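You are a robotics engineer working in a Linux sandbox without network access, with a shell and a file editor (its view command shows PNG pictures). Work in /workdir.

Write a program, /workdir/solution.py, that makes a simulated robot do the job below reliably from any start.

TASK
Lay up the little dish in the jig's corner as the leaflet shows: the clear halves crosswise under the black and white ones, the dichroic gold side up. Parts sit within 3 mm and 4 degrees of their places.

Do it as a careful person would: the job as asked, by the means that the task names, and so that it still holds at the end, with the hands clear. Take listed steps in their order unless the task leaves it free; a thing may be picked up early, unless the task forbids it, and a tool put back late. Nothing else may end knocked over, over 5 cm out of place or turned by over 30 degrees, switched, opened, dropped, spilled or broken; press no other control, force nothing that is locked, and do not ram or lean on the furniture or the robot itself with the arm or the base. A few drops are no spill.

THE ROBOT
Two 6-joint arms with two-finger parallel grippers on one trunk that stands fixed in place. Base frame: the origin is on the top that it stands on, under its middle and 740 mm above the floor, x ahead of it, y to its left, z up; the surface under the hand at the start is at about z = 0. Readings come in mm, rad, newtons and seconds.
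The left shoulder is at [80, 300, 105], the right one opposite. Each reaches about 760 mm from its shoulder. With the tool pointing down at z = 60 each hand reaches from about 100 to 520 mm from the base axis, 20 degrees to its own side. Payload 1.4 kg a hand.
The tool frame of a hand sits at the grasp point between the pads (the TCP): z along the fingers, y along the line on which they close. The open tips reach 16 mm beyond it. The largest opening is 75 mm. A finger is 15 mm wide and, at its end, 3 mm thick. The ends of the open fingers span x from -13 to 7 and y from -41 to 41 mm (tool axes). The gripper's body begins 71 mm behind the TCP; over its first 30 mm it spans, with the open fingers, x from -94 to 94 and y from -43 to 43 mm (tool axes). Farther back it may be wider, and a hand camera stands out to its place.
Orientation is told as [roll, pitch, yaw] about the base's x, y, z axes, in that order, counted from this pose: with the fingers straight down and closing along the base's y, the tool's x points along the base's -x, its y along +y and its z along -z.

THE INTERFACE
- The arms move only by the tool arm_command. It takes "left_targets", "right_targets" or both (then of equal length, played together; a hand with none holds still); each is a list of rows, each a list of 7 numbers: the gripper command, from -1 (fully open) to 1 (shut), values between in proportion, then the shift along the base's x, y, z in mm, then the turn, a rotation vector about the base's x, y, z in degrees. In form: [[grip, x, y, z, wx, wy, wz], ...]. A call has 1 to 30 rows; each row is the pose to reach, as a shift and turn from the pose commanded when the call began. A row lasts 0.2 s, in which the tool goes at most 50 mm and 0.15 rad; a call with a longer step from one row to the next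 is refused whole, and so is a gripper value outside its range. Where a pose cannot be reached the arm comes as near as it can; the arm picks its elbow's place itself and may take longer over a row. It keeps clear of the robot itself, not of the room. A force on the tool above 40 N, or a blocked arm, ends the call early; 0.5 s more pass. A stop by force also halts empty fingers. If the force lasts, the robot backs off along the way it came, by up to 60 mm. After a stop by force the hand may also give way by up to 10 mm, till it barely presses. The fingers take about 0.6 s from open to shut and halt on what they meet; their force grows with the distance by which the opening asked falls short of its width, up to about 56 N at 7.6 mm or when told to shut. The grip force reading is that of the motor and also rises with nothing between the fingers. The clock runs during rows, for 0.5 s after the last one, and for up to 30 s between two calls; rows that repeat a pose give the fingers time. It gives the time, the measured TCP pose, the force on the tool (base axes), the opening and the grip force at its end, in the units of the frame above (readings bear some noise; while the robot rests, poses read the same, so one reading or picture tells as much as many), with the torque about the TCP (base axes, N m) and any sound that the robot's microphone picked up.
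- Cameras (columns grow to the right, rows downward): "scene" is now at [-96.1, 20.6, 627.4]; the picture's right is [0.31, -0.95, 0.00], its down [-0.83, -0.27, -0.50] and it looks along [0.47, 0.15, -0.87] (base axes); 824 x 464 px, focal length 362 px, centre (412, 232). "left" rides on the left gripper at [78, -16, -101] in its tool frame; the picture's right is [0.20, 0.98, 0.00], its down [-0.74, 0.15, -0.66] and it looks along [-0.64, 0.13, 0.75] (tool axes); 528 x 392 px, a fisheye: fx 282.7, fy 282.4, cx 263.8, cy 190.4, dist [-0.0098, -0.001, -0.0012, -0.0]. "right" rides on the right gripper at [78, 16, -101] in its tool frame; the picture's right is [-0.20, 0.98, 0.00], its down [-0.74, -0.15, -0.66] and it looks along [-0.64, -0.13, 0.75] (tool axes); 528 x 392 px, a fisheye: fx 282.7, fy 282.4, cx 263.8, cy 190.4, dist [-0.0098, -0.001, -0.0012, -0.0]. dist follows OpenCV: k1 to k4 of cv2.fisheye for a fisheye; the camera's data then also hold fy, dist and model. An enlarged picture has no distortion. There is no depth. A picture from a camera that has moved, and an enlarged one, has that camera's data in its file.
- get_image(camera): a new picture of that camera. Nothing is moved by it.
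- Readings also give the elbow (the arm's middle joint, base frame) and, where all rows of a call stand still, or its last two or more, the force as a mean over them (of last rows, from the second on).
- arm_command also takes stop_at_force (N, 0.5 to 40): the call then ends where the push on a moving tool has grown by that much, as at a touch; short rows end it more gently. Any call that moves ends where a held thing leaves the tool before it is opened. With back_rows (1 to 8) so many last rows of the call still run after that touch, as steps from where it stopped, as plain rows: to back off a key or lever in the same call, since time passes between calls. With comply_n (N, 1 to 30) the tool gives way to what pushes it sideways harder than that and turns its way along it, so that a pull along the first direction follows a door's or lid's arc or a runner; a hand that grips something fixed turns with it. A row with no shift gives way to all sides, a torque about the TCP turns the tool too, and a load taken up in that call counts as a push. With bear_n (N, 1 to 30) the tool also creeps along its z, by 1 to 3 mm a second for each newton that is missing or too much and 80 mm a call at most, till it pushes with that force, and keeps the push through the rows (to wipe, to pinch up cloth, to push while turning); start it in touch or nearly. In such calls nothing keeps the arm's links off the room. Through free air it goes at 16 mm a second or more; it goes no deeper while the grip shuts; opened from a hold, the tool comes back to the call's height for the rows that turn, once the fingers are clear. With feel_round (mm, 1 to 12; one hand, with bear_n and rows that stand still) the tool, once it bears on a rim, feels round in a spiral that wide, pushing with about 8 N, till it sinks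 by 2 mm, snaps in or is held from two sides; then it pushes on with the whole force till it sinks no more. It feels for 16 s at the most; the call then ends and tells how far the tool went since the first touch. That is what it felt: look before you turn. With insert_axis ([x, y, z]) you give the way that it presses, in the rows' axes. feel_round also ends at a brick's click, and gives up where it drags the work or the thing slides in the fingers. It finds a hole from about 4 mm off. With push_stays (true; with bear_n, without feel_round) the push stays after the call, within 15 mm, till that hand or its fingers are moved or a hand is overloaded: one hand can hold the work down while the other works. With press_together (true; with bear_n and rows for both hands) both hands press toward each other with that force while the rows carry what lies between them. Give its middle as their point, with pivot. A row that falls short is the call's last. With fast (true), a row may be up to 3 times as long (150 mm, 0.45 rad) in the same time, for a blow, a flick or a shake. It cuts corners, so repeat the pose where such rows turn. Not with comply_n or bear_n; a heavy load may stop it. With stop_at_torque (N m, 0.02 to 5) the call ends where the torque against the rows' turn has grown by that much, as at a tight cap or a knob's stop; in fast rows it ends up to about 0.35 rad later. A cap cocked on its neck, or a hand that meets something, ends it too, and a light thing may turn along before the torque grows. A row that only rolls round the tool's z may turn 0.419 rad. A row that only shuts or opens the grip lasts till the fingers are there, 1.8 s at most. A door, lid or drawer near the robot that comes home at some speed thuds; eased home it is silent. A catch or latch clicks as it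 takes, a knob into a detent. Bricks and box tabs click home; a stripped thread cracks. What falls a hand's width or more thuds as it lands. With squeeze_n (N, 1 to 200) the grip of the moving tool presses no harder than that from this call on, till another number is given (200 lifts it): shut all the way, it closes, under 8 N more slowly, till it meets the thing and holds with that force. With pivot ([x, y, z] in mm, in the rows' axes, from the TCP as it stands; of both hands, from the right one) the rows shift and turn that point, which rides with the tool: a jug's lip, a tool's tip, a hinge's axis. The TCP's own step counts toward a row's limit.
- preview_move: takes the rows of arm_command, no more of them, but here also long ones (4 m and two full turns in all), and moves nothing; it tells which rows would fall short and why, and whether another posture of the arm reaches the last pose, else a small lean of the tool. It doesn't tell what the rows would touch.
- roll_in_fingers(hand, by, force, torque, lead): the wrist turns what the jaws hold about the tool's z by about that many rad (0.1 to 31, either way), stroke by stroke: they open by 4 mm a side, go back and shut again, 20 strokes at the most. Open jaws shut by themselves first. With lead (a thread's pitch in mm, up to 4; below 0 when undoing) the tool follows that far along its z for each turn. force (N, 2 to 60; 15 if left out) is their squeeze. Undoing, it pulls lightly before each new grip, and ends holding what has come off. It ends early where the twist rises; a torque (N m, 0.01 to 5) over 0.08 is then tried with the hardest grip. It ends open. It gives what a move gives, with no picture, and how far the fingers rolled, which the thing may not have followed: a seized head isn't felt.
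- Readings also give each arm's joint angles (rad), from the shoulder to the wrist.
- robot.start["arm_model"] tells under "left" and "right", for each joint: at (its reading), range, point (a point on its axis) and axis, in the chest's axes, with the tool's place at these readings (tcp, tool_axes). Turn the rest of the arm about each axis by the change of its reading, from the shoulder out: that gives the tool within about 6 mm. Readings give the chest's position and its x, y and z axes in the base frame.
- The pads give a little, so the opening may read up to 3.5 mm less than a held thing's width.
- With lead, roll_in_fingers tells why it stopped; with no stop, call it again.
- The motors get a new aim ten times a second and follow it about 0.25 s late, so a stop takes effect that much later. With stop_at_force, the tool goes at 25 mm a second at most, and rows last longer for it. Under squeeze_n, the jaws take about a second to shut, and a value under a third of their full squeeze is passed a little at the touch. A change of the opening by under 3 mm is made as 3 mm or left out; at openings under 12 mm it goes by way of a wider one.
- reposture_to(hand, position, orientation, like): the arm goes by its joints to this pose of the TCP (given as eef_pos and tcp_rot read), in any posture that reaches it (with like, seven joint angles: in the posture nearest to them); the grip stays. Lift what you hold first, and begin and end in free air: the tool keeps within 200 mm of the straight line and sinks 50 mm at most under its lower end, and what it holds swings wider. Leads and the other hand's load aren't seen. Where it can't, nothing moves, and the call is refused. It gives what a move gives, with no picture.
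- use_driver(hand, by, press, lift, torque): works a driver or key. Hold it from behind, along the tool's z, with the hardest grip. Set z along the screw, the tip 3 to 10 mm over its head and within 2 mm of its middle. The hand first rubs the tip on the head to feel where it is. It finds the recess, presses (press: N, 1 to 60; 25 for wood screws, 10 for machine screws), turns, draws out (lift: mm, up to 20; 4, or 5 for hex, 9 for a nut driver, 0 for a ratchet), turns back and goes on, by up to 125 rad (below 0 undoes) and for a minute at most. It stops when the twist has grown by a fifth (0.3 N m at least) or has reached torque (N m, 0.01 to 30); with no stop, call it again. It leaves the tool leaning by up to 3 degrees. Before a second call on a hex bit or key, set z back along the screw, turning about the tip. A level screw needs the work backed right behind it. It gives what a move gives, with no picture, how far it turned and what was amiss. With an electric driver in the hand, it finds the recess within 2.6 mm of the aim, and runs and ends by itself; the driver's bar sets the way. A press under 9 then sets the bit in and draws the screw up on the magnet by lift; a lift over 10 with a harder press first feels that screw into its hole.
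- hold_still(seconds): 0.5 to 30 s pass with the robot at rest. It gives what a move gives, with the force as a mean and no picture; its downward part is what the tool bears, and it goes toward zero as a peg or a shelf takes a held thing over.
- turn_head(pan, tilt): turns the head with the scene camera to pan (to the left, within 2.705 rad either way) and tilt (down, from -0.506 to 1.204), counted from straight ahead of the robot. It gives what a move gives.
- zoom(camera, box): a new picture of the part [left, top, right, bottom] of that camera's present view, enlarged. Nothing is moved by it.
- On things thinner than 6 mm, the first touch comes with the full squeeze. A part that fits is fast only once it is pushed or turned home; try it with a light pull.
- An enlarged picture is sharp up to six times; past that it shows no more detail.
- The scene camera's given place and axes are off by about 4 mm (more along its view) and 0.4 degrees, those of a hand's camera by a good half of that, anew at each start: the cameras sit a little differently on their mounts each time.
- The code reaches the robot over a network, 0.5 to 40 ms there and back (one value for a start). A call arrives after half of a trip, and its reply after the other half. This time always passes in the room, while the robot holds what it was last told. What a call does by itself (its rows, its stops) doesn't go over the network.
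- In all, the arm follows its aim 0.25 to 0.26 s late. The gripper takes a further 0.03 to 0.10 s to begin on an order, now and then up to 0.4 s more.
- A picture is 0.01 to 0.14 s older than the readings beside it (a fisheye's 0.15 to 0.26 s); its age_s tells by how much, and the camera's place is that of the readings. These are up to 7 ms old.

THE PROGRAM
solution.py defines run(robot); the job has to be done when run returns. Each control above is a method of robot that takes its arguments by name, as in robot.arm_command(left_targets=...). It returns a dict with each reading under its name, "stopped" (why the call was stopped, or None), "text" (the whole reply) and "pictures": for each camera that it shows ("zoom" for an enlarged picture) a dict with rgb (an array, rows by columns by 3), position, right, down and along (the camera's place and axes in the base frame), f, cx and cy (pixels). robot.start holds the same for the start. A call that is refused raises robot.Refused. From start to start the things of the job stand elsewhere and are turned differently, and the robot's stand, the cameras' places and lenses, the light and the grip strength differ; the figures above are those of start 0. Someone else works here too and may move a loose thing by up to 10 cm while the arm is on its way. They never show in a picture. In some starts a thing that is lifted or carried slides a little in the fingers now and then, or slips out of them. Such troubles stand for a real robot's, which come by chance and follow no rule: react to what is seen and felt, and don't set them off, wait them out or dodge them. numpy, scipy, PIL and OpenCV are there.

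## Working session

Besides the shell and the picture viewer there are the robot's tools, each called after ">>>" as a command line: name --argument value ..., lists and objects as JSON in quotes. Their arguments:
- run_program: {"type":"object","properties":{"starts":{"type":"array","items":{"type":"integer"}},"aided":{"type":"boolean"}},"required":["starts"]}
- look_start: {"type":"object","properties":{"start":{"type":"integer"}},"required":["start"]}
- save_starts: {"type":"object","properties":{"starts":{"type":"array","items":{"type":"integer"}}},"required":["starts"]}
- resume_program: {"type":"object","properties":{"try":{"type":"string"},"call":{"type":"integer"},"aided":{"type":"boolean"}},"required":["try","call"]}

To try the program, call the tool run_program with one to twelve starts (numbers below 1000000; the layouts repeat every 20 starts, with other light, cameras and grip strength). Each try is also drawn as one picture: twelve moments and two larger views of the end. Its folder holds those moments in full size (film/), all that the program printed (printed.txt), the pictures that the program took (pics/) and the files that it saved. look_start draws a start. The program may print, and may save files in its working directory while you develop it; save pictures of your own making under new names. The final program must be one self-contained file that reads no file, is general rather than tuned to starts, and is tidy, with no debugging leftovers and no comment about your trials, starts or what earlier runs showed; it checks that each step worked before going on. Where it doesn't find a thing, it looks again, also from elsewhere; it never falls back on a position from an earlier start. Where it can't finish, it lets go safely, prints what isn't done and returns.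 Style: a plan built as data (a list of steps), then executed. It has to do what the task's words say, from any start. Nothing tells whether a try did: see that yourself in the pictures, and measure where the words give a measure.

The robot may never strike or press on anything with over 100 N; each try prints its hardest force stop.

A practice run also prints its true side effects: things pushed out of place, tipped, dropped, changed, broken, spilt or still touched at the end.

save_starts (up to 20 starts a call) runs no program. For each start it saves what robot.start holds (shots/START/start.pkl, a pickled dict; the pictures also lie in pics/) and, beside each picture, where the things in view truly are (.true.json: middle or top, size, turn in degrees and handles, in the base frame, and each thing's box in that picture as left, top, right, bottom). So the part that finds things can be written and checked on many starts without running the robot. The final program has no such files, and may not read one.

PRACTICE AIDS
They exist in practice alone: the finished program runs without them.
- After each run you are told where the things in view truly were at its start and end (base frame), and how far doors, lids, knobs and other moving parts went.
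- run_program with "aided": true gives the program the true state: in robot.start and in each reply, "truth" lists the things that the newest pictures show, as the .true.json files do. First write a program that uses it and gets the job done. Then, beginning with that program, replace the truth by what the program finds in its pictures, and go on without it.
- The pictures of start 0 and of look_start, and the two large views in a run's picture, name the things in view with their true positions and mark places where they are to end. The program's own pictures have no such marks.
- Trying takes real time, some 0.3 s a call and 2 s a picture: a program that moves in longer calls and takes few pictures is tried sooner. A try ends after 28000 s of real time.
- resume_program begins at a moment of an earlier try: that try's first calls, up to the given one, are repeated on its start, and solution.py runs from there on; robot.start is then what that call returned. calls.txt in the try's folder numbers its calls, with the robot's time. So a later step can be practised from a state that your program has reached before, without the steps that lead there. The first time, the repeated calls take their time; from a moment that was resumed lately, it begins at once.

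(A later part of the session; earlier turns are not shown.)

```bash
cd /workdir && cat src/00_head* src/10_geometry* src/20_fixtures* src/25_survey*
```

```text
"""Lays up the little glass dish in the jig's corner.

The head camera finds the jig and the two rests. The arms' readings are only rough, so near the work each
hand matches the jig's or a rest's edges in its own camera and steers its fingertips by that.
"""
from contextlib import suppress
from copy import copy
from dataclasses import dataclass, replace
from itertools import combinations, islice, product

import cv2
import numpy as np
from scipy.spatial.transform import Rotation


# ---------------------------------------------------------------- geometry (mm; 4 x 4 poses)

def pose(rotation=np.eye(3), position=(0, 0, 0)):
    T = np.eye(4)
    T[:3, :3], T[:3, 3] = rotation, position
    return T


def turn(vector):
    """Rotation matrix of a rotation vector (rad)."""
    return cv2.Rodrigues(np.asarray(vector, float))[0]


def turn_vector(rotation):
    return Rotation.from_matrix(rotation).as_rotvec()


def flat(x, y, yaw=0.0, z=0.0):
    """A level pose; yaw in degrees."""
    return pose(turn([0, 0, np.radians(yaw)]), (x, y, z))


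def yaw_of(T):
    return np.degrees(np.arctan2(T[1, 0], T[0, 0]))


def wrap(angle, period=360.0):
    return (angle + period / 2) % period - period / 2


def inverse(T):
    return pose(T[:3, :3].T, -T[:3, :3].T @ T[:3, 3])


def carry(T, points):
    return np.asarray(points, float) @ T[:3, :3].T + T[:3, 3]


def nudge(v):
    """The pose of a small shift (v[:3], mm) and turn (v[3:], degrees)."""
    return pose(turn(np.radians(v[3:])), v[:3])


def gap(goal, T):
    """Shift (mm) and turn (degrees) from T to goal, in the axes that both are given in."""
    return np.r_[goal[:3, 3] - T[:3, 3], np.degrees(turn_vector(goal[:3, :3] @ T[:3, :3].T))]


def moved(T, step):
    """T shifted and turned about its own origin; the reverse of gap."""
    return pose(turn(np.radians(step[3:])) @ T[:3, :3], T[:3, 3] + step[:3])


def raised(T, height):
    return pose(T[:3, :3], T[:3, 3] + [0, 0, height])


def norm(v):
    return np.linalg.norm(v, axis=-1)


def box_corners(xs, ys, zs):
    return np.array([(x, y, z) for x in xs for y in ys for z in zs], float)


def spread(*deviations):
    return np.diag(np.square(np.hstack(deviations), dtype=float))


def robust_fit(residuals, prior, scale, start=None, rounds=5):
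    """Gauss-Newton with Cauchy weights; prior is the unknowns' covariance about zero.

    Returns the unknowns, the residuals and the unknowns' covariance."""
    x, pull = np.zeros(len(prior)) if start is None else start, np.linalg.inv(prior)
    for _ in range(rounds):
        r = residuals(x)
        J = np.column_stack([(residuals(x + 0.01 * e) - r) / 0.01 for e in np.eye(len(x))])
        w = 0.1 / (scale ** 2 + r ** 2)
        covariance = np.linalg.inv(J.T @ (J * w[:, None]) + pull)
        x = x - covariance @ (J.T @ (w * r) + pull @ x)
    return x, residuals(x), covariance


# ---------------------------------------------------------------- pictures

def blueness(rgb):
    return (rgb[..., 2] - (rgb[..., 0] + rgb[..., 1]) / 2) / (rgb.sum(-1) + 30)


def ramp(value, low, high):
    return np.clip((value - low) / (high - low), 0, 1)


def blur(image, sigma):
    return cv2.GaussianBlur(image, (0, 0), sigma)


class View:
    """A picture with its lens, its camera's pose and a mask of what isn't hidden."""

    def __init__(self, picture):
        self.rgb = picture["rgb"].astype(np.float32)
        self.focal = np.array([picture["f"], picture.get("fy", picture["f"])])
        self.centre = np.array([picture["cx"], picture["cy"]])
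        self.fisheye = picture["dist"] if picture.get("model") == "fisheye" else None
        u, _, vt = np.linalg.svd(np.column_stack([picture[k] for k in ("right", "down", "along")]))
        self.pose = pose(u @ vt, picture["position"])
        self.free = np.ones(self.rgb.shape[:2], bool)
        if self.fisheye is not None:
            v, u = np.indices(self.free.shape)
            self.free[np.hypot(u - self.centre[0], v - self.centre[1]) > 0.98 * self.focal[0]] = False

    def _stretch(self, angle):
        return 1 + sum(k * angle ** (2 * i + 2) for i, k in enumerate(self.fisheye))

    def pixels(self, points, camera=None):
        p = carry(inverse(self.pose if camera is None else camera), points)
        if self.fisheye is None:
            xy = p[..., :2] / np.maximum(p[..., 2:], 1e-3)
        else:
            r = np.hypot(p[..., 0], p[..., 1]) + 1e-9
            angle = np.minimum(np.arctan2(r, p[..., 2]), 1.5)
            xy = p[..., :2] * (angle * self._stretch(angle) / r)[..., None]
        return xy * self.focal + self.centre

    def rays(self, pixels, camera=None):
        xy = (np.asarray(pixels, float) - self.centre) / self.focal
        r = norm(xy) + 1e-9
        angle = np.arctan(r) if self.fisheye is None else r
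        if self.fisheye is not None:
            for _ in range(3):
                angle = r / self._stretch(np.minimum(angle, 1.5))
        d = np.concatenate([xy * (np.sin(angle) / r)[..., None], np.cos(angle)[..., None]], -1)
        return d @ (self.pose if camera is None else camera)[:3, :3].T

    def covered(self, bodies, margin, camera=None):
        """The mask of convex bodies, each given by its corners, with a margin in pixels."""
        mask = np.zeros(self.free.shape, np.uint8)
        for corners in bodies:
            i, j = np.triu_indices(len(corners), 1)
            points = np.vstack([corners[i] + t * (corners[j] - corners[i]) for t in (0, 0.25, 0.5, 0.75, 1)])
            hull = cv2.convexHull(np.clip(self.pixels(points, camera), -5000, 5000).round().astype(np.int32))
            cv2.fillConvexPoly(mask, hull, 1)
            cv2.polylines(mask, [hull], True, 1, 2 * margin + 1)
        return mask > 0

    def without(self, mask):
        view = copy(self)
        view.free = self.free & ~mask
        return view

    def shows(self, pixels, border=3):
        h, w = self.free.shape
        inside = (pixels >= border).all(-1) & (pixels < [w - 1 - border, h - 1 - border]).all(-1)
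        u, v = np.clip(pixels[..., 0], 0, w - 1), np.clip(pixels[..., 1], 0, h - 1)
        return inside & self.free[v.round().astype(int), u.round().astype(int)]

    def scale(self, point):
        """Pixels to the millimetre at a point."""
        return self.focal[0] / norm(point - self.pose[:3, 3])

    def on_level(self, rays, z):
        """Where rays from the camera reach the height z."""
        return self.pose[:3, 3] + rays * (z - self.pose[2, 3]) / np.minimum(rays[..., 2:], -1e-3)

    def top_view(self, image, frame, half, grain):
        """The x-y plane of frame, to half (x, y) about its origin: the image and its mask, [row y, column x]."""
        x, y = np.meshgrid(*(np.arange(-int(h / grain), int(h / grain) + 1) * grain for h in half))
        px, per_cell = self.pixels(carry(frame, np.stack([x, y, 0 * x], -1))), grain * self.scale(frame[:3, 3])
        return sample(blur(image, 0.4 * per_cell) if per_cell > 1.3 else image, px), self.shows(px, 1)


def sample(image, pixels):
    q = np.clip(pixels, -10, 10000).astype(np.float32)
    return cv2.remap(image, q[..., 0], q[..., 1], cv2.INTER_LINEAR, borderMode=cv2.BORDER_REPLICATE)


def profiles(image, pixels, normals, offsets, span=1.5):
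    """The image's values along each normal, averaged over span pixels to either side."""
    lines, across = pixels[:, None] + offsets[:, None] * normals[:, None], normals[:, None, ::-1] * [1, -1]
    return np.mean([sample(image, lines + side * across) for side in np.linspace(-span, span, int(span / 0.75) + 1)], 0)


def strongest(strength, offsets, reach):
    """Each row's peak, nearer ones preferred: its offset, its index and its height (zero if it is no peak)."""
    k = np.clip((strength * np.exp(-0.5 * (offsets / reach) ** 2)).argmax(1), 1, len(offsets) - 2)
    a, b, c = (strength[np.arange(len(k)), k + d] for d in (-1, 0, 1))
    between = np.clip(0.5 * (a - c) / np.minimum(a - 2 * b + c, -1e-6), -1, 1)
    return offsets[k] + between * (offsets[1] - offsets[0]), k, b * (b >= a) * (b >= c)


def find_edges(image, pixels, normals, reach, least, lines=False):
    """Near each pixel, the steepest rise along its normal (or the darkest line), and whether it is over least."""
    offsets = np.arange(-reach - 1.5, reach + 1.51, 0.5)
    v = profiles(image, pixels, normals, offsets)
    offset, k, height = strongest((v[:, 6:] + v[:, :-6]) / 2 - v[:, 3:-3] if lines else v[:, 5:-1] - v[:, 1:-5], offsets[3:-3], reach)
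    ok = height > least
    if lines:
        ok &= np.abs(v[np.arange(len(k)), k + 6] - v[np.arange(len(k)), k]) < 1.5 * height
    return pixels + offset[:, None] * normals, ok


def edge_normals(view, edge, camera=None):
    """Pixels of an edge's points (rows of place and direction), with unit normals to their right."""
    px = view.pixels(edge[:, :3], camera)
    t = view.pixels(edge[:, :3] + 0.5 * edge[:, 3:], camera) - px
    return px, (t / (norm(t)[:, None] + 1e-9))[:, ::-1] * [-1, 1]


def outline(view, corners, camera=None, spacing=2.5):
    """Points on the outline of a convex body's picture, with their outward normals in the picture."""
    px = view.pixels(corners, camera)
    ring = cv2.convexHull(px.astype(np.float32), returnPoints=False).ravel()
    edge = []
    for a, b in zip(corners[ring], corners[np.roll(ring, -1)]):
        n = max(1, int(norm(b - a) / spacing))
        edge += [(*(a + (b - a) * (k + 0.5) / n), *((b - a) / norm(b - a))) for k in range(n)]
    edge = np.array(edge)
    at, normals = edge_normals(view, edge, camera)
    return edge[:, :3], normals * np.sign(((at - px.mean(0)) * normals).sum(1))[:, None]


# ---------------------------------------------------------------- the jig and the rests

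# Red less blue of each stuff, roughly: it tells which way an edge between two of them rises.
TABLE, WOOD, PAPER, METAL, MAT = -70, 75, 45, 0, 1
PAPER_TOP, FENCE_TOP, MAT_TOP, RIB_TOP = 12.0, 17.4, 12.0, 19.0
REST_BOXES = [((-135, -62, 0.5), (135, 62, MAT_TOP - 0.2), WOOD), ((-130, -57, MAT_TOP - 0.2), (130, 57, MAT_TOP), MAT)]
# The jig's origin is the fence's inner corner; x runs along one fence, -y along the other.
JIG_BOXES = [((-24.6, -142.5, 0.5), (142.5, 24.6, PAPER_TOP - 0.2), WOOD),
             ((0, -140, PAPER_TOP - 0.2), (140, 0, PAPER_TOP), PAPER),
             ((-21.7, 0, PAPER_TOP - 0.2), (120.5, 21.7, FENCE_TOP), METAL),
             ((-21.7, -120.5, PAPER_TOP - 0.2), (0, 0, FENCE_TOP), METAL)]
JIG_LINES = [((100.8, 0), (100.8, -100.8)), ((0, -100.8), (100.8, -100.8))]
JIG_SCREWS = [(-10.6, 10.6, 17.9), (105.5, 10.6, 17.9), (-10.6, -105.5, 17.9), (132.5, 12.7, 12.3), (-12.7, -132.5, 12.3)]
SCREW_RADIUS = 2.9


def along(a, b, z, spacing=3.0):
    """Points on a level line, each followed by the line's direction."""
    a, b = np.array(a, float), np.array(b, float)
    n = max(2, int(norm(b - a) / spacing))
    return [(*(a + (b - a) * (k + 0.5) / n), z, *((b - a) / norm(b - a)), 0) for k in range(n)]


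def around(centre, radius, n):
    """Points on a level circle, each followed by the circle's direction."""
    angles = np.arange(n) * 2 * np.pi / n
    return [(*(centre + radius * np.array([c, s, 0])), -s, c, 0) for c, s in zip(np.cos(angles), np.sin(angles))]


def round_rectangle(low, high, z, spacing=3.0):
    ring = [low[:2], (high[0], low[1]), high[:2], (low[0], high[1]), low[:2]]
    return [p for a, b in zip(ring, ring[1:]) for p in along(a, b, z, spacing)]


JIG_MARKS = ([p for a, b in JIG_LINES for p in along(a, b, PAPER_TOP)]
             + [p for screw in JIG_SCREWS for p in around(screw, SCREW_RADIUS, 12)])


class Fixture:
    """The jig or a rest: boxes whose edges are matched to a picture."""

    def __init__(self, name, boxes, where, marks=()):
        self.name, self.pose = name, where
        self.low, self.high, self.stuff = (np.array(v, float) for v in zip(*boxes))
        self.edges = np.array([p for low, high in zip(self.low, self.high)
                               for z in (high[2], low[2])[:1 if high[2] - low[2] < 1 else 2]
                               for p in round_rectangle(low, high, z)])
        self.marks = np.reshape(marks, (-1, 6))
        # Blocks that bear the pieces (pose and size). Till the pieces show where the ribs are, one stands for all.
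        self.ribs = [(flat(0, 0, z=MAT_TOP), (260, 114, RIB_TOP - MAT_TOP))] if name == "rest" else []

    @property
    def centre(self):
        return carry(self.pose, (self.low[0] + self.high[0]) / 2)

    def distance(self, point):
        """How far a point is outside the outline, seen from above; negative inside."""
        p = carry(inverse(self.pose), point)[..., :2]
        return np.maximum(self.low[0, :2] - p, p - self.high[0, :2]).max(-1)

    def blocks(self):
        """All its boxes, each as the pose of the underside's middle and a size."""
        boxes = [(flat(*(low + high)[:2] / 2, z=low[2]), high - low) for low, high in zip(self.low, self.high)]
        return [(self.pose @ where, size) for where, size in boxes + self.ribs]

    def _cast(self, origin, rays):
        """What stuff each ray meets, how far away, and whether on an upright face."""
        rays = np.where(np.abs(rays) < 1e-9, 1e-9, rays)
        a, b = (self.low - origin) / rays[:, None], (self.high - origin) / rays[:, None]
        enter, leave = np.minimum(a, b).max(-1), np.maximum(a, b).min(-1)
        depths = np.where((enter <= leave) & (enter > 0), enter, np.inf)
        box, depth = depths.argmin(1), depths.min(1)
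        met = np.isfinite(depth)
        return np.where(met, self.stuff[box], TABLE), depth, met & (origin[2] + depth * rays[:, 2] < self.high[box, 2] - 0.25)

    def _edges(self, view, camera, outline_only):
        """The edge points that a camera at this pose (in the fixture's frame) should see, their pixels, normals and
        steps in colour, and which of them stand alone; the others are on the outline against the table."""
        px, normals = edge_normals(view, self.edges, camera)
        keep = view.shows(px, 4)
        points, px, normals = self.edges[keep, :3], px[keep], normals[keep]
        eye = camera[:3, 3]
        (far_a, a, b, far_b), _, upright = zip(*(self._cast(eye, view.rays(px + k * normals, camera)) for k in (-2.5, -0.2, 0.2, 2.5)))
        reach, step = norm(points - eye), b - a
        keep = (self._cast(eye, (points - eye) / reach[:, None])[1] > reach - 0.3) & (np.abs(step) > 25)
        alone = (np.maximum(np.abs(far_a - a), np.abs(far_b - b)) <= 0.3 * np.abs(step)) & (not outline_only)
        alone &= (upright[0] == upright[1]) & (upright[2] == upright[3])
        keep &= alone | (a == TABLE) | (b == TABLE)
        return points[keep], px[keep], normals[keep] * np.sign(step[keep])[:, None], np.abs(step[keep]), alone[keep]

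    def match(self, view, camera_at, prior, reaches, slack=0.8, cover=()):
        """Fits the unknowns of camera_at(unknowns), the camera's pose in the fixture's frame; cover holds bodies to ignore.

        Returns the unknowns, their covariance and how many of the expected edge points agree (count, share)."""
        warmth = blur(view.rgb[..., 0] - view.rgb[..., 2], 0.7)
        lightness = blur(view.rgb.mean(2), 0.5)
        off_table = -300 * ramp(blueness(blur(view.rgb, 1)), 0.04, 0.12).astype(np.float32)
        x = np.zeros(len(prior))
        for reach in reaches:
            coarse = reach > 5
            if len(cover) and not coarse:
                view, cover = view.without(view.covered(cover, 5, self.pose @ camera_at(x))), ()
            points, px, normals, step, alone = self._edges(view, camera_at(x), coarse)
            if len(points) < 12:
                return x, prior, 0, 0.0
            found, ok = find_edges(off_table, px, normals, reach, 50)
            if alone.any():
                found[alone], ok[alone] = find_edges(warmth, px[alone], normals[alone], reach, 0.1 * step[alone])
            points, found, normals, expected = points[ok], found[ok], normals[ok], len(px)
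            if len(self.marks) and not coarse:
                px, across = edge_normals(view, self.marks, camera_at(x))
                dark, ok = find_edges(lightness, px, across, reach, 3, lines=True)
                ok &= view.shows(px)
                points, found, normals = (np.vstack([a, b[ok]]) for a, b in
                                          ((points, self.marks[:, :3]), (found, dark), (normals, across)))
                expected += ok.sum()
            x, misses, covariance = robust_fit(
                lambda v: ((view.pixels(points, camera_at(v)) - found) * normals).sum(1), prior, reach / 8, x)
        count = int((np.abs(misses) < slack).sum())
        return x, covariance, count, count / expected


# ---------------------------------------------------------------- finding them with the head camera

TABLE_MIDDLE, TABLE_HALF, SURVEY_GRAIN = flat(300, 0, z=11), (260, 800), 2.0


def stuff_maps(rgb, seen):
    """How much each cell of a top view looks like table, wood, mat and paper."""
    blue = blueness(rgb)
    table, warm = ramp(blue, 0.04, 0.1) * seen, ramp(-blue, 0.035, 0.075) * seen
    level = rgb.sum(2) / np.median(rgb[table > 0.9].sum(1))
    return table, warm, (1 - table) * (1 - warm) * seen * ramp(-level, -0.95, -0.8), (1 - table) * seen * ramp(level, 0.95, 1.15)


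def grid(half, grain, yaw):
    """The coordinates of a square kernel's cells in axes turned by yaw."""
    x, y = np.meshgrid(*[np.arange(-int(half / grain), int(half / grain) + 1) * grain] * 2)
    c, s = np.cos(np.radians(yaw)), np.sin(np.radians(yaw))
    return c * x + s * y, c * y - s * x


def mean_over(mask):
    return (mask / mask.sum()).astype(np.float32)


def correlate(image, kernel):
    return cv2.filter2D(image.astype(np.float32), -1, kernel.astype(np.float32), borderType=cv2.BORDER_CONSTANT)


def jig_score(maps, yaw):
    table, warm, _, light = maps
    x, y = grid(135, SURVEY_GRAIN, yaw)
    d = np.maximum(abs(x), abs(y)) - 83.5
    board, paper, fence = mean_over(d < -1), mean_over((d < 0) & (x > -57) & (y < 57)), mean_over((d < 0) & ((x < -60) | (y > 60)))
    return (correlate(table, mean_over((d > 3) & (d < 12)) - 2 * board) + correlate(warm, 0.5 * paper - 0.3 * fence)
            + correlate(light, 0.5 * board))


def rest_score(maps, yaw):
    table, warm, dark, _ = maps
    x, y = grid(165, SURVEY_GRAIN, yaw)
    d = np.maximum(abs(x) - 135, abs(y) - 62)
    board = mean_over(d < -1)
    return (correlate(table, mean_over((d > 3) & (d < 12)) - 2 * board) + correlate(warm, mean_over((d < 0) & (d > -5)) - 0.5 * board)
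            + correlate(dark, 0.5 * mean_over(d < -6)))


def peaks(scores, yaws, frame, grain, apart, count):
    """The best poses in a stack of score maps (one a yaw, centred on frame), with their scores."""
    best, found = scores.max(0), []
    for _ in range(count):
        row, column = np.unravel_index(best.argmax(), best.shape)
        x, y = (np.array([column, row]) - np.array(best.shape[::-1]) // 2) * grain
        found.append((frame @ flat(x, y, yaws[scores[:, row, column].argmax()]), best[row, column]))
        cv2.circle(best, (int(column), int(row)), int(apart / grain), -99, -1)
    return found


def guess_fixtures(view):
    """Likely jigs and rests in a picture of the whole table, the best first."""
    maps = stuff_maps(*view.top_view(view.rgb, TABLE_MIDDLE, TABLE_HALF, SURVEY_GRAIN))
    ground, guesses = raised(TABLE_MIDDLE, -TABLE_MIDDLE[2, 3]), []
    for name, boxes, marks, score, yaws, count in (("jig", JIG_BOXES, JIG_MARKS, jig_score, range(0, 360, 5), 2),
                                                   ("rest", REST_BOXES, (), rest_score, range(0, 180, 4), 4)):
        scores = np.array([score(maps, yaw) for yaw in yaws])
        middle = flat(*np.add(*boxes[0][:2])[:2] / 2)
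        guesses += [Fixture(name, boxes, where @ inverse(middle), marks)
                    for where, value in peaks(scores, yaws, ground, SURVEY_GRAIN, 110, count) if value > 0.7]
    return guesses


def zoom_on(robot, view, points, error):
    """An enlarged picture of the part of the head camera's view that holds these points, the camera's pose set right by error."""
    px, size = view.pixels(points), np.array(view.free.shape[::-1])
    half = size / 2 * np.clip((np.ptp(px, axis=0) / size).max(), 1 / 6, 1)
    centre = np.clip((px.min(0) + px.max(0)) / 2, half, size - half)
    close = View(robot.zoom(camera="scene", box=[int(v) for v in (*(centre - half), *(centre + half))])["pictures"]["zoom"])
    close.pose = moved(close.pose, error)
    return close


def turn_to_fences(jig, view):
    """The jig's outline is square: of its four quarter turns, takes the one with the fences on the greyest margins."""
    fences = np.array([p[:3] for end in JIG_SCREWS[1:3] for p in along(JIG_SCREWS[0][:2], end[:2], FENCE_TOP)])
    middle, blue = pose(position=jig.centre), blueness(blur(view.rgb, 2))
    jig.pose = max((middle @ flat(0, 0, angle) @ inverse(middle) @ jig.pose for angle in range(0, 360, 90)),
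                   key=lambda T: sample(blue, view.pixels(carry(T, fences))[None]).mean())


def find_fixtures(robot, view, error, known):
    """The further jigs and rests in the head camera's view whose edges bear a closer look."""
    found = list(known)
    for guess in guess_fixtures(view):
        alike = sum(other.name == guess.name for other in found)
        if alike == (1 if guess.name == "jig" else 2) or not all(40 < f.distance(guess.centre) < 700 for f in found):
            continue
        close = zoom_on(robot, view, carry(guess.pose, box_corners(*zip(guess.low[0] - 25, guess.high[0] + 25))), error)
        if guess.name == "jig":
            turn_to_fences(guess, close)
        x, _, count, share = guess.match(close, lambda v: inverse(guess.pose @ flat(*v)) @ close.pose,
                                         spread(8, 8, 4), (16, 8, 5, 4, 3), slack=1.6)
        guess.pose = guess.pose @ flat(*x)
        note("fixture", name=guess.name, at=guess.centre[:2], yaw=yaw_of(guess.pose), x=x, count=count, share=share)  #DEV
        if count > 80 and share > 0.2:
            found.append(guess)
    return found[len(known):]
```

```bash
cd /workdir && cat src/30_kinematics* src/40_arm*
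```

```text
# ---------------------------------------------------------------- an arm's joints

TIP = pose(position=(1, 0, 16))  # the middle between the fingertips, in the tool frame
TOOL_DOWN = np.diag([-1.0, 1.0, -1.0])
BULK = np.vstack([box_corners((-92, -42, 8), (-43, 0, 43), (-100,)), (78, 0, -117)])  # the gripper's body and the camera
JOINTS = [0, 1, 3, 4, 5, 6]  # the readings that belong to real joints


def tip_reading(reply, side):
    rotation = Rotation.from_euler("xyz", reply[side + "_tcp_rot"]).as_matrix() @ TOOL_DOWN
    return pose(rotation, reply[side + "_eef_pos"]) @ TIP


class Linkage:
    """Forward and inverse kinematics of the fingertips, from the arm's model."""

    def __init__(self, start, side):
        model = start["arm_model"][side]
        chest = pose(np.array(start["chest axes"]).T, start["chest position"])
        self.home, self.limits = np.array(model["at"])[JOINTS], np.array(model["range"])[JOINTS]
        self.points = carry(chest, np.array(model["point"])[JOINTS])
        axes = np.array(model["axis"])[JOINTS] @ chest[:3, :3].T
        self.axes = axes / norm(axes)[:, None]
        self.tip = tip_reading(start, side)
        self.base = self.points[0] * [1, 1, 0]
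        self.span = norm(self.points[2] - self.points[1]) + norm(self.points[3] - self.points[2])

    def forward(self, q):
        """The tips' pose, the Jacobian (mm and degrees a radian) and the joints' places."""
        T, axes, points = np.eye(4), [], []
        for axis, point, angle in zip(self.axes, self.points, q - self.home):
            axes.append(T[:3, :3] @ axis)
            points.append(carry(T, point))
            R = turn(axis * angle)
            T = T @ pose(R, point - R @ point)
        T, axes, points = T @ self.tip, np.array(axes), np.array(points)
        return T, np.hstack([np.cross(axes, T[:3, 3] - points), np.degrees(axes)]).T, points

    def solve(self, goal, seed=None):
        """Joint angles for a pose of the tips (limits aside), or None."""
        if seed is None:
            seed = self.home.copy()
            out = goal[:3, 3] - self.base
            bearing = np.arctan2(out[1], out[0])
            roll = np.radians(wrap(yaw_of(goal) + 180 - np.degrees(bearing)))
            seed[[0, 5]] = bearing * np.sign(self.axes[0, 2]), roll * np.sign(self.axes[5, 2])
        q, weights = np.array(seed, float), np.array([1, 1, 1, 4, 4, 4])
        for _ in range(25):
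            T, J, _ = self.forward(q)
            miss, J = gap(goal, T) * weights, J * weights[:, None]
            if norm(miss) < 0.02:
                return q
            step = np.linalg.solve(J.T @ J + 20 * np.eye(6), J.T @ miss)
            q = q + step * min(1, 0.4 / np.abs(step).max())
        return None

    def room(self, goal):
        """How far the posture for a pose stays from the joints' limits and a straight arm (rad), and the hand from the
        upper arm (mm)."""
        q = self.solve(goal)
        if q is None:
            return -1.0, 0.0
        _, shoulder, elbow, wrist = self.forward(q)[2][:4]
        bend = 2 * np.arccos(min(1.0, norm(wrist - shoulder) / self.span))
        return (min((q - self.limits[:, 0]).min(), (self.limits[:, 1] - q).min(), (bend - 0.3) / 2),
                norm(carry(goal, BULK)[:, None] - np.linspace(shoulder, elbow, 20)).min())
# ---------------------------------------------------------------- an arm, steered by its own camera

FRICTION = np.radians([0.05, 0.14, 0.08, 0.06, 0.07, 0.06])  # how far each joint's aim is made to lead it
FINGER = [(0, (-5.3, 5.6), 2.8), (-18, (-21.2, 6.4), 5.4), (-71, (-71, 8), 24)]  # sections: z, x span, thickness
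FINGER_EDGE = [(5.6, 0), (0, 0)] + [(-5.3 + 0.88 * z, z) for z in range(0, -25, -4)]  # x and z along its end and back
PAD_OVERHANG = 1.6  # the fingers touch this much before their seen ends do
PALM = box_corners((-95, 11), (-65, 65), (-82, -126))
LOST = spread([15] * 3, [4] * 3)  # the doubt about a pose that only the readings tell
LINK_END = box_corners(*[(-40, 40)] * 3)
TRAVEL_HEIGHT = 48.0
TOUCH, LIGHT_TOUCH = 5.5, 2.5  # the strain that tells of a touch, and the strain at which the hand rests lightly
PARK_BEARINGS = (20, -30, 55)  # outward from straight ahead; the first is the usual one


class Trouble(Exception):
    """A step didn't work."""


def finger(opening, side, sections):
    return np.vstack([box_corners(xs, (side * opening / 2, side * (opening / 2 + thickness)), (z - PAD_OVERHANG,))
                      for z, xs, thickness in sections])


def hand_parts(opening):
    return [PALM] + [finger(opening, side, part) for side in (-1, 1) for part in (FINGER[:2], FINGER[1:])]


def pointing_down(x, y, z, yaw):
    """Fingertips at a place; at yaw 0 they close along y and the camera is on the robot's side."""
    return flat(x, y, yaw, z) @ pose(TOOL_DOWN)


class Arm:
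    """Poses are those of the fingertips in the base frame: the readings, corrected by the last picture."""

    def __init__(self, robot, side):
        self.robot, self.side, self.linkage = robot, side, Linkage(robot.start, side)
        self.reply, self.joints, self.grip = robot.start, self.linkage.home, -1.0
        self.lead, self.bias, self.doubt = np.zeros(6), np.zeros(6), LOST
        self.mount = inverse(self.linkage.tip) @ View(robot.start["pictures"][side]).pose
        self.mount_match, self.landmark, self.parked, self.load = 0.6, None, None, None
        self.strain = 0.0  # how much of the downward way asked for the hand hasn't gone

    @property
    def pose(self):
        return self.linkage.forward(self.joints + self.bias)[0]

    @property
    def opening(self):
        return self.reply[self.side + "_opening"]

    def _command(self, rows, first_grip=None, **options):
        rows = [[float(v) for v in (self.grip if k or first_grip is None else first_grip, *row)] for k, row in enumerate(rows)]
        try:
            self.reply = self.robot.arm_command(**{self.side + "_targets": rows}, **options)
        except self.robot.Refused as refusal:
            raise Trouble(f"a move was refused: {refusal}")
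        joints = self.linkage.solve(tip_reading(self.reply, self.side), np.array(self.reply[self.side + "_joint angles"])[JOINTS])
        note("move", side=self.side, last=np.array(rows[-1]), n=len(rows), stopped=self.reply["stopped"], reply=self.reply)  #DEV
        self.joints = self.joints if joints is None else joints

    def follow(self, path, first_grip=None):
        """Plays poses as rows, each joint's aim leading by its friction."""
        def aim(q, lead):
            return self.linkage.forward(q - self.bias + lead)[0] @ inverse(TIP)

        start, q, lead, rows = self.pose, self.joints + self.bias, self.lead, []
        origin = aim(q, lead)
        for goal in path:
            following = self.linkage.solve(goal, q)
            if following is None:
                raise Trouble("out of reach")
            lead = np.where(np.abs(following - q) > 7e-4, FRICTION * np.sign(following - q), lead)
            q = following
            rows.append(gap(aim(q, lead), origin))
        self._command(rows + rows[-1:], first_grip)
        self.lead, way = lead, gap(self.pose, start)
        way = norm(way[:3]) + 2 * norm(way[3:])
        self.doubt = self.doubt + spread([0.8 + 0.025 * way] * 3, [0.15 + 0.005 * way] * 3)
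        self.strain += self.pose[2, 3] - path[-1][2, 3]
        if self.load and not self.holds(self.load.width):
            raise Trouble(f"the {self.load.piece.kind.name} slipped out of the fingers")
        if self.reply["stopped"]:
            raise Trouble(f"a move was stopped: {self.reply['stopped']}")

    def holds(self, width):
        return abs(self.opening - (width - 0.8)) < 2.5

    def _line(self, goal, stride):
        """Poses on a straight line to goal that keeps off the arm's base, the wrist turning as its joints can."""
        start, q = self.pose, self.joints + self.bias
        end = self.linkage.solve(goal)
        if end is None:
            raise Trouble("out of reach")
        n = int(np.ceil(max(norm(goal[:3, 3] - start[:3, 3]) / stride, np.abs(end - q).sum() / 0.16,
                            norm(gap(goal, start)[3:]) / 6, 0.5)))
        path = []
        for t in np.arange(1, n + 1) / n:
            T = self.linkage.forward(q + t * (end - q))[0]
            out = start[:3, 3] + t * (goal[:3, 3] - start[:3, 3]) - self.linkage.base
            out[:2] *= max(1, min(190, norm((T[:3, 3] - self.linkage.base)[:2])) / norm(out[:2]))
            path.append(pose(T[:3, :3], self.linkage.base + out))
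        return path

    def go(self, goal, within=1.0, tries=3, stride=20.0):
        """Moves straight to goal, then corrects by the readings."""
        self.parked = None
        for k in range(tries):
            miss = gap(goal, self.pose)
            if k and norm(miss[:3]) < within and norm(miss[3:]) < 0.7 * within:
                break
            path = self._line(goal, stride)
            while len(path) > 28:
                self.follow(path[:24])
                path = self._line(goal, stride)
            self.follow(path)

    def rise(self, height):
        if self.pose[2, 3] < height - 4:
            self.go(raised(self.pose, height - self.pose[2, 3]), tries=1, stride=12)

    def touch_down(self):
        """Lowers the fingertips till they rest lightly on what is under them."""
        for _ in range(5):
            if self.strain < TOUCH:
                self.go(raised(self.pose, -3), tries=1)
        self.go(raised(self.pose, self.strain - LIGHT_TOUCH), tries=1)

    def travel(self, goal):
        """Goes to goal, or to a safe height over it, by way of that height."""
        height = max(TRAVEL_HEIGHT, min(self.pose[2, 3], goal[2, 3]))
        self.rise(height)
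        self.go(raised(goal, max(0, height - goal[2, 3])), 3, 2)
        self.strain = 0.0

    def parking(self, bearing):
        return flat(*self.linkage.base[:2], bearing * np.sign(self.linkage.base[1])) @ pointing_down(205, 0, 125, 0)

    def park(self, bearing=PARK_BEARINGS[0]):
        """Draws back, clear of the work."""
        if self.parked != bearing:
            self.rise(80)
            self.go(self.parking(bearing), tries=1, stride=30)
            self.parked = bearing
            if self.mount_match <= 0.6:
                self.picture()

    def bodies(self, tips):
        """Convex bodies that hold the arm, with its fingertips at a pose."""
        joints = self.linkage.forward(self.linkage.solve(tips))[2]
        links = [np.vstack([a + LINK_END, b + LINK_END]) for a, b in zip(joints, joints[1:])]
        camera = np.vstack([carry(self.mount, 0.6 * LINK_END), PALM])
        return links + [carry(tips, part) for part in (camera, *hand_parts(self.opening))]

    def set_grip(self, opening, **options):
        self.grip = float(np.clip(1 - opening / 37.5, -1, 1))
        self._command(np.zeros((3, 6)), **options)

    def open_on_the_way(self, path):
        """Follows poses and lets go once the hand is moving."""
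        shut, self.grip, self.load = self.grip, -0.2, None
        self.follow(path, shut)

    def picture(self):
        """The hand camera's view, with the hand masked."""
        view = View(self.robot.get_image(camera=self.side)["pictures"][self.side])
        if self.mount_match < 0.8 and self.opening > 70:
            self._find_mount(view)
        tips = self.pose
        view.pose = tips @ self.mount
        return view.without(view.covered([carry(tips, part) for part in hand_parts(self.opening)], 4))

    def _find_mount(self, view):
        """Measures where the camera really sits, from the outline of the open fingers."""
        image, shift = blur(view.rgb[..., 2], 0.6), np.zeros(3)
        for reach in (16, 10, 5, 3, 2):
            sides = [outline(view, finger(self.opening, side, FINGER[:2]) + shift, self.mount, 1.2) for side in (-1, 1)]
            points, normals = (np.vstack(v) for v in zip(*sides))
            points, keep = points - shift, points[:, 2] - shift[2] > FINGER[1][0]
            found, ok = find_edges(image, view.pixels(points + shift, self.mount), normals, reach, 10)
            ok &= keep
            shift, misses, _ = robust_fit(lambda v: ((view.pixels(points + v, self.mount) - found) * normals).sum(1)[ok],
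                                          spread(4, 4, 4), reach / 8, shift)
        share = (np.abs(misses) < 0.6).sum() / keep.sum()
        note("mount", side=self.side, shift=shift, share=share)  #DEV
        if share > self.mount_match:
            self.mount, self.mount_match = pose(position=-shift) @ self.mount, share

    def look(self, fixtures, cover):
        """Takes a picture and corrects the arm's pose by the first fixture that matches; cover holds bodies to ignore."""
        view, tips = self.picture(), self.pose
        bare = view.without(view.covered([carry(tips @ self.load.held, slab(self.load.piece.kind.size, 4))], 5)) if self.load else view
        for fixture in fixtures:
            def match(prior, reaches):
                return fixture.match(bare, lambda v: inverse(fixture.pose) @ moved(tips, v) @ self.mount, prior, reaches, cover=cover)

            near = fixture is self.landmark and np.trace(self.doubt[:3, :3]) < 40
            step, doubt, count, share = match(self.doubt, (14, 8, 4, 3, 3)) if near else (None, None, 0, 0)
            if share < 0.7:
                wide = match(self.doubt + LOST * (near or fixture is not self.landmark), (40, 30, 20, 12, 6, 4, 3, 3))
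                step, doubt, count, share = wide if wide[2] >= 1.08 * count else (step, doubt, count, share)
            q = self.linkage.solve(moved(tips, step), self.joints + self.bias)
            note("look", side=self.side, name=fixture.name, step=step, sd=np.sqrt(np.diag(doubt)), count=count, share=share, tips=moved(tips, step), mount=self.mount, fixture=fixture.pose, opening=self.opening, cover=cover + ([carry(moved(tips, step) @ self.load.held, slab(self.load.piece.kind.size, 4))] if self.load else []))  #DEV
            if count > 50 and share > 0.3 and q is not None:
                self.bias, self.doubt, self.landmark = q - self.joints, doubt, fixture
                view.pose = self.pose @ self.mount
                return view
        if fixtures[0].distance(tips[:3, 3]) < 0:  # over the bare table the readings and the touch will do
            raise Trouble(f"the {self.side} hand can't make out where it is")
        note("blind", side=self.side, tips=tips[:3, 3])  #DEV
        self.landmark, self.doubt = None, LOST
        return view
```

```bash
cd /workdir && cat src/50_pieces*
```

```text
# ---------------------------------------------------------------- the pieces and how they look

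NEUTRAL = np.array([1.30, 1.116, 0.69], np.float32)  # grey, in units of the blue table's colour
GRAIN = 0.7  # mm between the samples across a piece's edge
SLOPES = np.array(sorted(product(np.sinh(np.linspace(-2.4, 2.4, 41)) / 7, repeat=2), key=lambda s: np.hypot(*s)))


def slab(size, grow=0.0):
    """The corners of a box that stands on its frame's x-y plane."""
    x, y = size[0] / 2 + grow, size[1] / 2 + grow
    return box_corners((-x, x), (-y, y), (0, size[2]))


def footprint(length, width, spacing=5.0):
    """Points that cover a rectangle."""
    return box_corners(*(np.linspace(-v / 2, v / 2, int(v / spacing) + 2) for v in (length, width)), (0,))


def tilt_of(T):
    return np.degrees(np.arccos(min(1.0, abs(T[2, 2]))))


def level_of(T, points):
    """The heights of a pose's x-y plane at points."""
    return T[2, 3] - (points[..., :2] - T[:2, 3]) @ T[:2, 2] / T[2, 2]


def height_map(blocks, points, grow=0.0):
    """The height of the uppermost block at each point or within grow of it; the table is at zero."""
    heights, xy = np.zeros(points.shape[:-1]), points.reshape(-1, 3)[:, :2]
    (x, y), radius = xy.mean(0), norm(np.ptp(xy, axis=0)) + 2 * grow
    for where, size in blocks:
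        if np.hypot(where[0, 3] - x, where[1, 3] - y) > radius + (size[0] + size[1]) / 2:
            continue
        top = level_of(where, points) + size[2]
        local = carry(inverse(where), np.concatenate([points[..., :2], top[..., None]], -1))
        heights = np.maximum(heights, top * (np.abs(local[..., :2]) < np.array(size[:2]) / 2 + grow).all(-1))
    return heights


@dataclass(frozen=True)
class Kind:
    """A sort of piece, lying one way up. Its frame has the origin in the middle of the underside and x along its length."""
    name: str
    size: tuple
    stuff: str
    overturn: int = 0  # degrees about y from the right way up

    @property
    def is_half(self):
        return self.size[0] > 75

    @property
    def is_round(self):
        return self.stuff == "turquoise" and self.overturn != 90

    @property
    def period(self):
        """After how many degrees of turn it looks the same."""
        return 30 if self.is_round else 360 if self.overturn == 90 else 90 if self.size[0] == self.size[1] else 180

    @property
    def shape(self):
        """The corners of the part whose outline shows best."""
        length, width, height = self.size
        if self.stuff == "turquoise":  # a dome on a low foot
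            rings = [(-4.5, 0.9)] + [(7 * np.sin(a) - 2.5, np.cos(a)) for a in np.linspace(0, 1.35, 6)]
            dome = [p[:3] for z, share in rings for p in around((0, 0, z), share * width / 2, 16)]
            return carry(nudge([0, 0, height / 2, 0, self.overturn, 0]), dome)
        heights = {"black": (0, 1), "clear": (0.5,)}.get(self.stuff, (1,))
        return box_corners((-length / 2, length / 2), (-width / 2, width / 2), np.multiply(heights, height))

    @property
    def sole(self):
        """Points of the underside, but for a rim as wide as a measured place may be off."""
        return footprint(*np.subtract(self.size[:2], 7 if self.is_half else 4), 4)

    @property
    def grips(self):
        """The ways to take it by its edges: the shift along it, the turn of the closing line from across it, the width."""
        length, width, _ = self.size
        shifts = (0, 15, -15, 30, -30) if self.is_half else (0, 10, -10) if length > 35 else (0, 3, -3)
        return [(shift, 0, width) for shift in shifts] + [(0, 90, length)] * (self.period == 180 and not self.is_half)

    def ribs_under(self, T):
        """The ribs that bear it where it was laid out on a rest."""
        length, width, _ = self.size
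        spots, size = (((-30, 30), (8, 30)) if self.is_half else ((-13, 13), (6, 16)) if length > 35
                       else ((0,), (0.65 * length, 0.65 * width)))
        return [(flat(*T[:2, 3], yaw_of(T), MAT_TOP) @ flat(x, 0), (*size, RIB_TOP - MAT_TOP)) for x in spots]

    def shares_sides(self, T, other):
        """Whether it would show much the same sides at both poses."""
        x, y = np.abs(inverse(other) @ T)[:2, 3]
        return y < 10 and (x < 60 and abs(wrap(yaw_of(T) - yaw_of(other), 180)) < 6 if self.is_half else x < 10)

    def settled(self, blocks, x, y, yaw):
        """The pose in which it comes to rest on the blocks: the one that leaves its middle lowest."""
        whole, slopes = (footprint(2, 2), SLOPES[:1]) if self.stuff == "turquoise" else (self.sole, SLOPES)
        slope = np.zeros(2)
        for _ in range(2):
            points = whole / np.hypot(1, [*slope, 0])
            heights = (height_map(blocks, carry(flat(x, y, yaw), points)) - slopes @ points[:, :2].T).max(1).round(1)
            slope = slopes[heights.argmin()]
            if norm(slope) < 0.15:
                break
        return flat(x, y, yaw, heights.min()) @ pose(turn(np.arctan([slope[1], -slope[0], 0])))


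def brightness(view):
    return np.log(blur(2 * view.rgb[..., 0] + view.rgb[..., 1], 0.6) + 15)


class Sight:
    """What a view shows of one kind of piece: an image that rises inward across the piece's outline."""

    def __init__(self, view, kind, fixtures, others=(), blank=None):
        self.kind, self.view, self.blank = kind, view, blank if kind.stuff == "clear" else None
        table = blueness(blur(view.rgb, 2)) > 0.07
        light = np.median(view.rgb[table], 0) * NEUTRAL if table.sum() > 200 else view.rgb.mean()
        r, g, b = np.moveaxis(blur(view.rgb, 0.6) / light, 2, 0)
        wooden = view.covered([carry(f.pose, box_corners(*zip(f.low[0], f.high[0]))) for f in fixtures], 5)
        grey, pale, gold, green = (r + g + b) / 3, np.minimum(r, b), (g - b) / (g + 0.15), (g - r) / (g + 0.15)
        # The image, its rise at the outline, half the samples that the rise takes, and where the stuff may be.
        self.image, self.rise, self.way, self.stuff = {
            "clear": (brightness(view), 0.03, 2, grey > 0),
            "black": (-np.log(grey + 0.05), 0.2, 3, grey < 0.56),
            "white": (np.log(pale + 0.05), 0.13, 3, (pale > 0.7) & (r < 1.12 * b)),
            "gold": (gold, 0.25, 2, gold > np.where(wooden, 0.38, 0.15)),
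            "turquoise": (green, 0.2, 3, green > 0.26)}[kind.stuff]
        self.span = 8.0 if kind.stuff == "clear" else 4.0 if kind.is_half else 1.0  # mm along the edge to average
        self.ground = table | wooden
        if kind.is_half:
            self.stuff |= view.covered([other.body() for other in others if not other.kind.is_half], 2)
        if kind.stuff == "clear":
            self._leave_out_clutter(fixtures, others)
        else:
            self.view = view.without(view.covered([other.body() for other in others if other.kind.stuff == kind.stuff], 1))

    def _leave_out_clutter(self, fixtures, others):
        """Clear glass is faint: takes away blank, a view of the empty jig, and masks all other edges."""
        view, blank = self.view, self.blank
        if blank:
            spots = view.on_level(view.rays(np.dstack(np.indices(view.free.shape)[::-1])), PAPER_TOP)
            self.image = self.image - sample(brightness(blank), blank.pixels(spots))
        on_black = view.covered([other.body(-4)[1::2] for other in others if other.kind == BLACK and other.pose[2, 3] > FENCE_TOP], 0)
        if on_black.any():  # there the glass shows far more strongly, and so does the grain
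            self.image = np.where(on_black, 0.3 * self.image + 0.7 * np.median(self.image[on_black]), self.image)
        scale = view.scale(min((f.centre for f in fixtures), key=lambda c: norm(c - view.pose[:3, 3])))
        kernel = np.ones((2 * int(scale) + 1,) * 2, np.uint8)
        steps = np.hypot(*np.gradient(blur(cv2.morphologyEx(self.image, cv2.MORPH_CLOSE, kernel), 0.4 * scale)))
        mask = cv2.dilate((steps * scale > 0.17).astype(np.uint8), kernel)
        rim = np.array(round_rectangle(*self.kind.shape[[0, -1]], self.kind.size[2] / 2))
        known = [(f.pose, f.edges if blank else np.vstack([f.edges, f.marks]), 3.5) for f in fixtures]
        shadows = [(f.pose, f.edges[f.edges[:, 2] < 1], 8) for f in fixtures]
        for where, edges, width in known + shadows + [(other.pose, rim, 3.5) for other in others if other.kind == self.kind]:
            ends = np.stack([view.pixels(carry(where, edges[:, :3] + k * edges[:, 3:])) for k in (-1.5, 1.5)], 1)
            cv2.polylines(mask, list(np.clip(ends, -5000, 5000).round().astype(np.int32)), False, 1, int(width * scale))
        opaque = view.covered([other.body() for other in others if other.kind != self.kind], 4)
        self.view = view.without((mask > 0) | ~self.ground | (opaque & ~on_black))

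    def _strength(self, v, way):
        """How much of an edge there is at each sample of rows that run inward; from one up it is beyond doubt."""
        def at(k):
            return np.roll(v, -k, 1)

        if self.kind.stuff != "clear":
            return (at(way) - at(-way)) / self.rise * np.sqrt(self.way / way)
        # Glass shows as a thin dark line or a slight, sharp step; a shadow's slope is neither.
        line = (at(2) + at(-2)) / 2 - v
        step = at(2) - at(-2) - np.maximum(at(5) - at(2), at(-2) - at(-5))
        return np.maximum(line, 0.7 * step) / self.rise

    def guesses(self, frame, radius, yaws):
        """Poses in the x-y plane of frame, within radius, whose sides have the most edges near them."""
        half = radius + np.hypot(*self.kind.size[:2]) / 2 + 6
        (image, seen), (stuff, _) = (self.view.top_view(v.astype(np.float32), frame, (half, half), GRAIN) for v in (self.image, self.stuff))
        layers, n = np.dstack([image, seen, stuff]).astype(np.float32), len(image)
        cells = [int(round(v / GRAIN)) for v in self.kind.size[:2]]
        slack, span, scores = 2 if cells[1] > 20 else 1, int(self.span / GRAIN) * 2 + 1, []
        for yaw in yaws:
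            M = cv2.getRotationMatrix2D((n // 2, n // 2), yaw, 1)
            image, seen, stuff = cv2.split(cv2.warpAffine(layers, M, (n, n)))
            total = 0
            for quarter in range(4):  # each side in turn, as the left one
                depth, length = cells[::-1] if quarter % 2 else cells
                free = cv2.blur(np.ascontiguousarray(np.rot90(seen, quarter)), (3, span)) > 0.7
                strength = self._strength(cv2.blur(np.ascontiguousarray(np.rot90(image, quarter)), (1, span)), self.way)
                votes = cv2.dilate(ramp(strength, 0.6, 1) * free, np.ones((1, 2 * slack + 1)))
                votes = cv2.blur(votes - 0.4 * free * (1 - votes), (1, length))
                total = total + np.rot90(np.roll(votes, depth // 2, 1), -quarter) * length / (2 * sum(cells))
            total = blur(total.astype(np.float32), slack) - 2 * ramp(cv2.blur((1 - stuff) * seen, tuple(cells)), 0.4, 0.9)
            scores.append(cv2.warpAffine(total, M, (n, n), flags=cv2.WARP_INVERSE_MAP | cv2.INTER_LINEAR))
        outside = np.hypot(*grid(half, GRAIN, 0)) > radius
        apart, count = (14, 8) if self.kind == CLEAR and radius > 50 else (8, 4)  # shadows pass for its sides
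        return [T for T, score in peaks(np.array(scores) - 9 * outside, yaws, frame, GRAIN, apart, count) if score > 0.05]

    def _within(self, T):
        """Pixels on the top of a piece at T."""
        px = self.view.pixels(carry(raised(T, 0.8 * self.kind.size[2]), 0.65 * footprint(*self.kind.size[:2], 3)))
        return px[self.view.shows(px)]

    def _across(self, T, reach, way):
        """Points of the outline at T, their inward normals, and pixels, edge strengths and visibility along those."""
        points, outward = outline(self.view, carry(T, self.kind.shape), spacing=2.5 if self.kind.is_half else 1.0)
        px, scale, n = self.view.pixels(points), self.view.scale(T[:3, 3]), int(reach / GRAIN) + 1
        offsets = np.arange(-n - 5, n + 6) * GRAIN * scale
        v = profiles(self.image, px, -outward, offsets, self.span * scale)
        within = self._within(T)
        if self.kind.stuff != "clear" and len(within):  # only a rise to the piece's own level is its edge
            level = np.median(sample(self.image, within[None]))
            level = np.clip(v[:, n + 5:].max(1, keepdims=True), level - 4 * self.rise, level)  # gloss makes it uneven
            v = np.clip(v, level - 2.5 * self.rise, level)
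        seen = profiles(self.view.free.astype(np.float32), px, -outward, offsets, self.span * scale) > 0.7
        seen &= self.view.shows(px)[:, None] | (np.abs(px - self.view.centre) < self.view.centre - 4).all(1)[:, None]
        seen &= np.roll(seen, 1, 1) & np.roll(seen, -1, 1)
        seen[:, :5] = seen[:, -5:] = False
        return points, px, -outward, offsets[5:-5], (self._strength(v, way) * seen)[:, 5:-5], seen[:, 5:-5]

    def fit(self, T, prior, reaches=(6, 4, 2.5, 1.5)):
        """The pose near T whose outline lies on the picture's edges; prior is the doubt about T in its own axes."""
        x = np.zeros(6)
        for reach in reaches:
            points, px, inward, offsets, strength, _ = self._across(T @ nudge(x), reach, 1)
            offset, _, height = strongest(np.minimum(strength, 1 + 0.2 * strength), offsets, offsets[-1])
            points, found, ok = carry(inverse(T @ nudge(x)), points), px + offset[:, None] * inward, height > 0.7
            x = robust_fit(lambda v: ((self.view.pixels(carry(T @ nudge(v), points)) - found) * inward).sum(1)[ok],
                           prior, offsets[-1] / 6, x, 3)[0]
        return T @ nudge(x)

    def _glints(self, T):
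        """Whether the lamps are mirrored in its middle, as they are in a dome and not in a flat face."""
        px = self.view.pixels(carry(raised(T, 4), footprint(9, 9, 0.4)))[None]
        red = sample(blur(self.view.rgb[..., 0], 0.25 * self.view.scale(T[:3, 3])), px)
        return np.max(red) - np.median(red) > 0.35 * np.median(sample(self.view.rgb[..., 1], px))

    def votes(self, T):
        """The shares of the outline that speak for and against a piece at T; the rest is hidden."""
        _, px, inward, offsets, strength, seen = self._across(T, 6, self.way)
        middle = len(offsets) // 2
        votes, seen = ramp(strength[:, middle - 1:middle + 2].max(1), 0.6, 1), seen[:, middle]
        around_it = (px + 1.3 * offsets[0] * inward)[seen]
        under_it = self.view.pixels(carry(T, self.kind.sole)) if self.kind == CLEAR else ()
        for mask, spots in ((self.stuff, self._within(T)), (self.ground, around_it), (self.ground, under_it)):
            if len(spots) and sample(mask.astype(np.float32), spots[None]).mean() < 0.45:
                return 0.0, 1.0
        if self.kind.is_round and self.view.fisheye is None and self._glints(T) != (self.kind == PEBBLE):
            return 0.0, 1.0
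        return (votes * seen).mean(), ((1 - votes) * seen).mean()

    def fit_resting(self, blocks, T):
        """Like fit, for a piece that lies on the blocks about where T is."""
        for _ in range(2):
            resting = self.kind.settled(blocks, *T[:2, 3], yaw_of(T))
            resting[:2, 3] = self.view.on_level(T[:3, 3] - self.view.pose[:3, 3], resting[2, 3])[:2]
            lean = 0.2 + min(tilt_of(resting) / 5, 3)
            T = self.fit(resting, spread(5, 5, lean / 2, lean, lean, 0.01 if self.kind.is_round else 6))
            if norm(gap(T, resting)[:2]) < 1.5 or tilt_of(resting) < 1:
                break
        return T

    def find(self, blocks, near, radius, turns):
        """Poses within radius and turns (degrees) of near in which the piece may lie, the likeliest first."""
        kind, starts, middle = self.kind, [], self.kind.shape[:, 2].mean()
        spins = range(0, 360, 30) if kind.overturn == 90 and turns > 30 else (0,)  # a rounded outline hardly tells the yaw
        turns = 0 if kind.stuff == "turquoise" else min(turns, kind.period / 2)
        for guess in self.guesses(flat(*near[:2, 3], yaw_of(near), near[2, 3] + middle), radius, np.arange(-turns, turns + 1, 3.0)):
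            ray, heights = guess[:3, 3] - self.view.pose[:3, 3], range(27, -1, -3)
            options = [kind.settled(blocks, *self.view.on_level(ray, z + middle)[:2], yaw_of(guess)) for z in heights]
            options = [raised(T, z - T[2, 3]) for T, z in zip(options, heights) if abs(T[2, 3] - z) <= 2]
            if kind.is_half:  # a leaning one has another outline than the guess
                options.append(self.fit(raised(guess, -middle), spread(10, 10, 6, 20, 20, 8), (14, 10, 7, 5, 3)))
            for T in options:
                if all(norm(gap(T, other)) > 3.5 for other in starts):
                    starts += [T @ flat(0, 0, spin) for spin in spins]
        found = [self.fit_resting(blocks, T) for T in starts]
        return sorted(found, key=lambda T: np.dot(self.votes(T), (-1, 0.5)) - 0.002 * T[2, 3] + 0.005 * tilt_of(T))


@dataclass(eq=False)
class Piece:
    kind: Kind
    pose: np.ndarray = None

    def body(self, grow=0.0):
        return carry(self.pose, slab(self.kind.size, grow))

    @property
    def block(self):
        return self.pose, self.kind.size

    def lies_on(self, other):
        points = carry(self.pose, self.kind.sole)
        under = height_map([other.block], points)
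        return (under > 0).any() and np.median((points[:, 2] - under)[under > 0]) > -1.6


CLEAR, BLACK, WHITE = (Kind(stuff + " half", (100, 50, 3), stuff) for stuff in ("clear", "black", "white"))
BROAD, SLIM = Kind("broad bar", (42, 12, 3), "gold"), Kind("slim bar", (42, 6, 3), "gold")
OBLONG, SQUARE = Kind("oblong", (27, 21, 3), "gold"), Kind("square", (14, 14, 3), "gold")
PEBBLE = Kind("pebble", (16, 16, 9), "turquoise")
# How a piece may lie after a fall. The gold ones are black below; a pebble may stay on its rim.
POSTURES = {kind.name: [kind] for kind in (CLEAR, BLACK, WHITE)}
POSTURES.update({kind.name: [kind, replace(kind, stuff="black", overturn=180)] for kind in (BROAD, SLIM, OBLONG, SQUARE)})
POSTURES[PEBBLE.name] = [PEBBLE, replace(PEBBLE, overturn=180), replace(PEBBLE, size=(9, 16, 16), overturn=90)]
```

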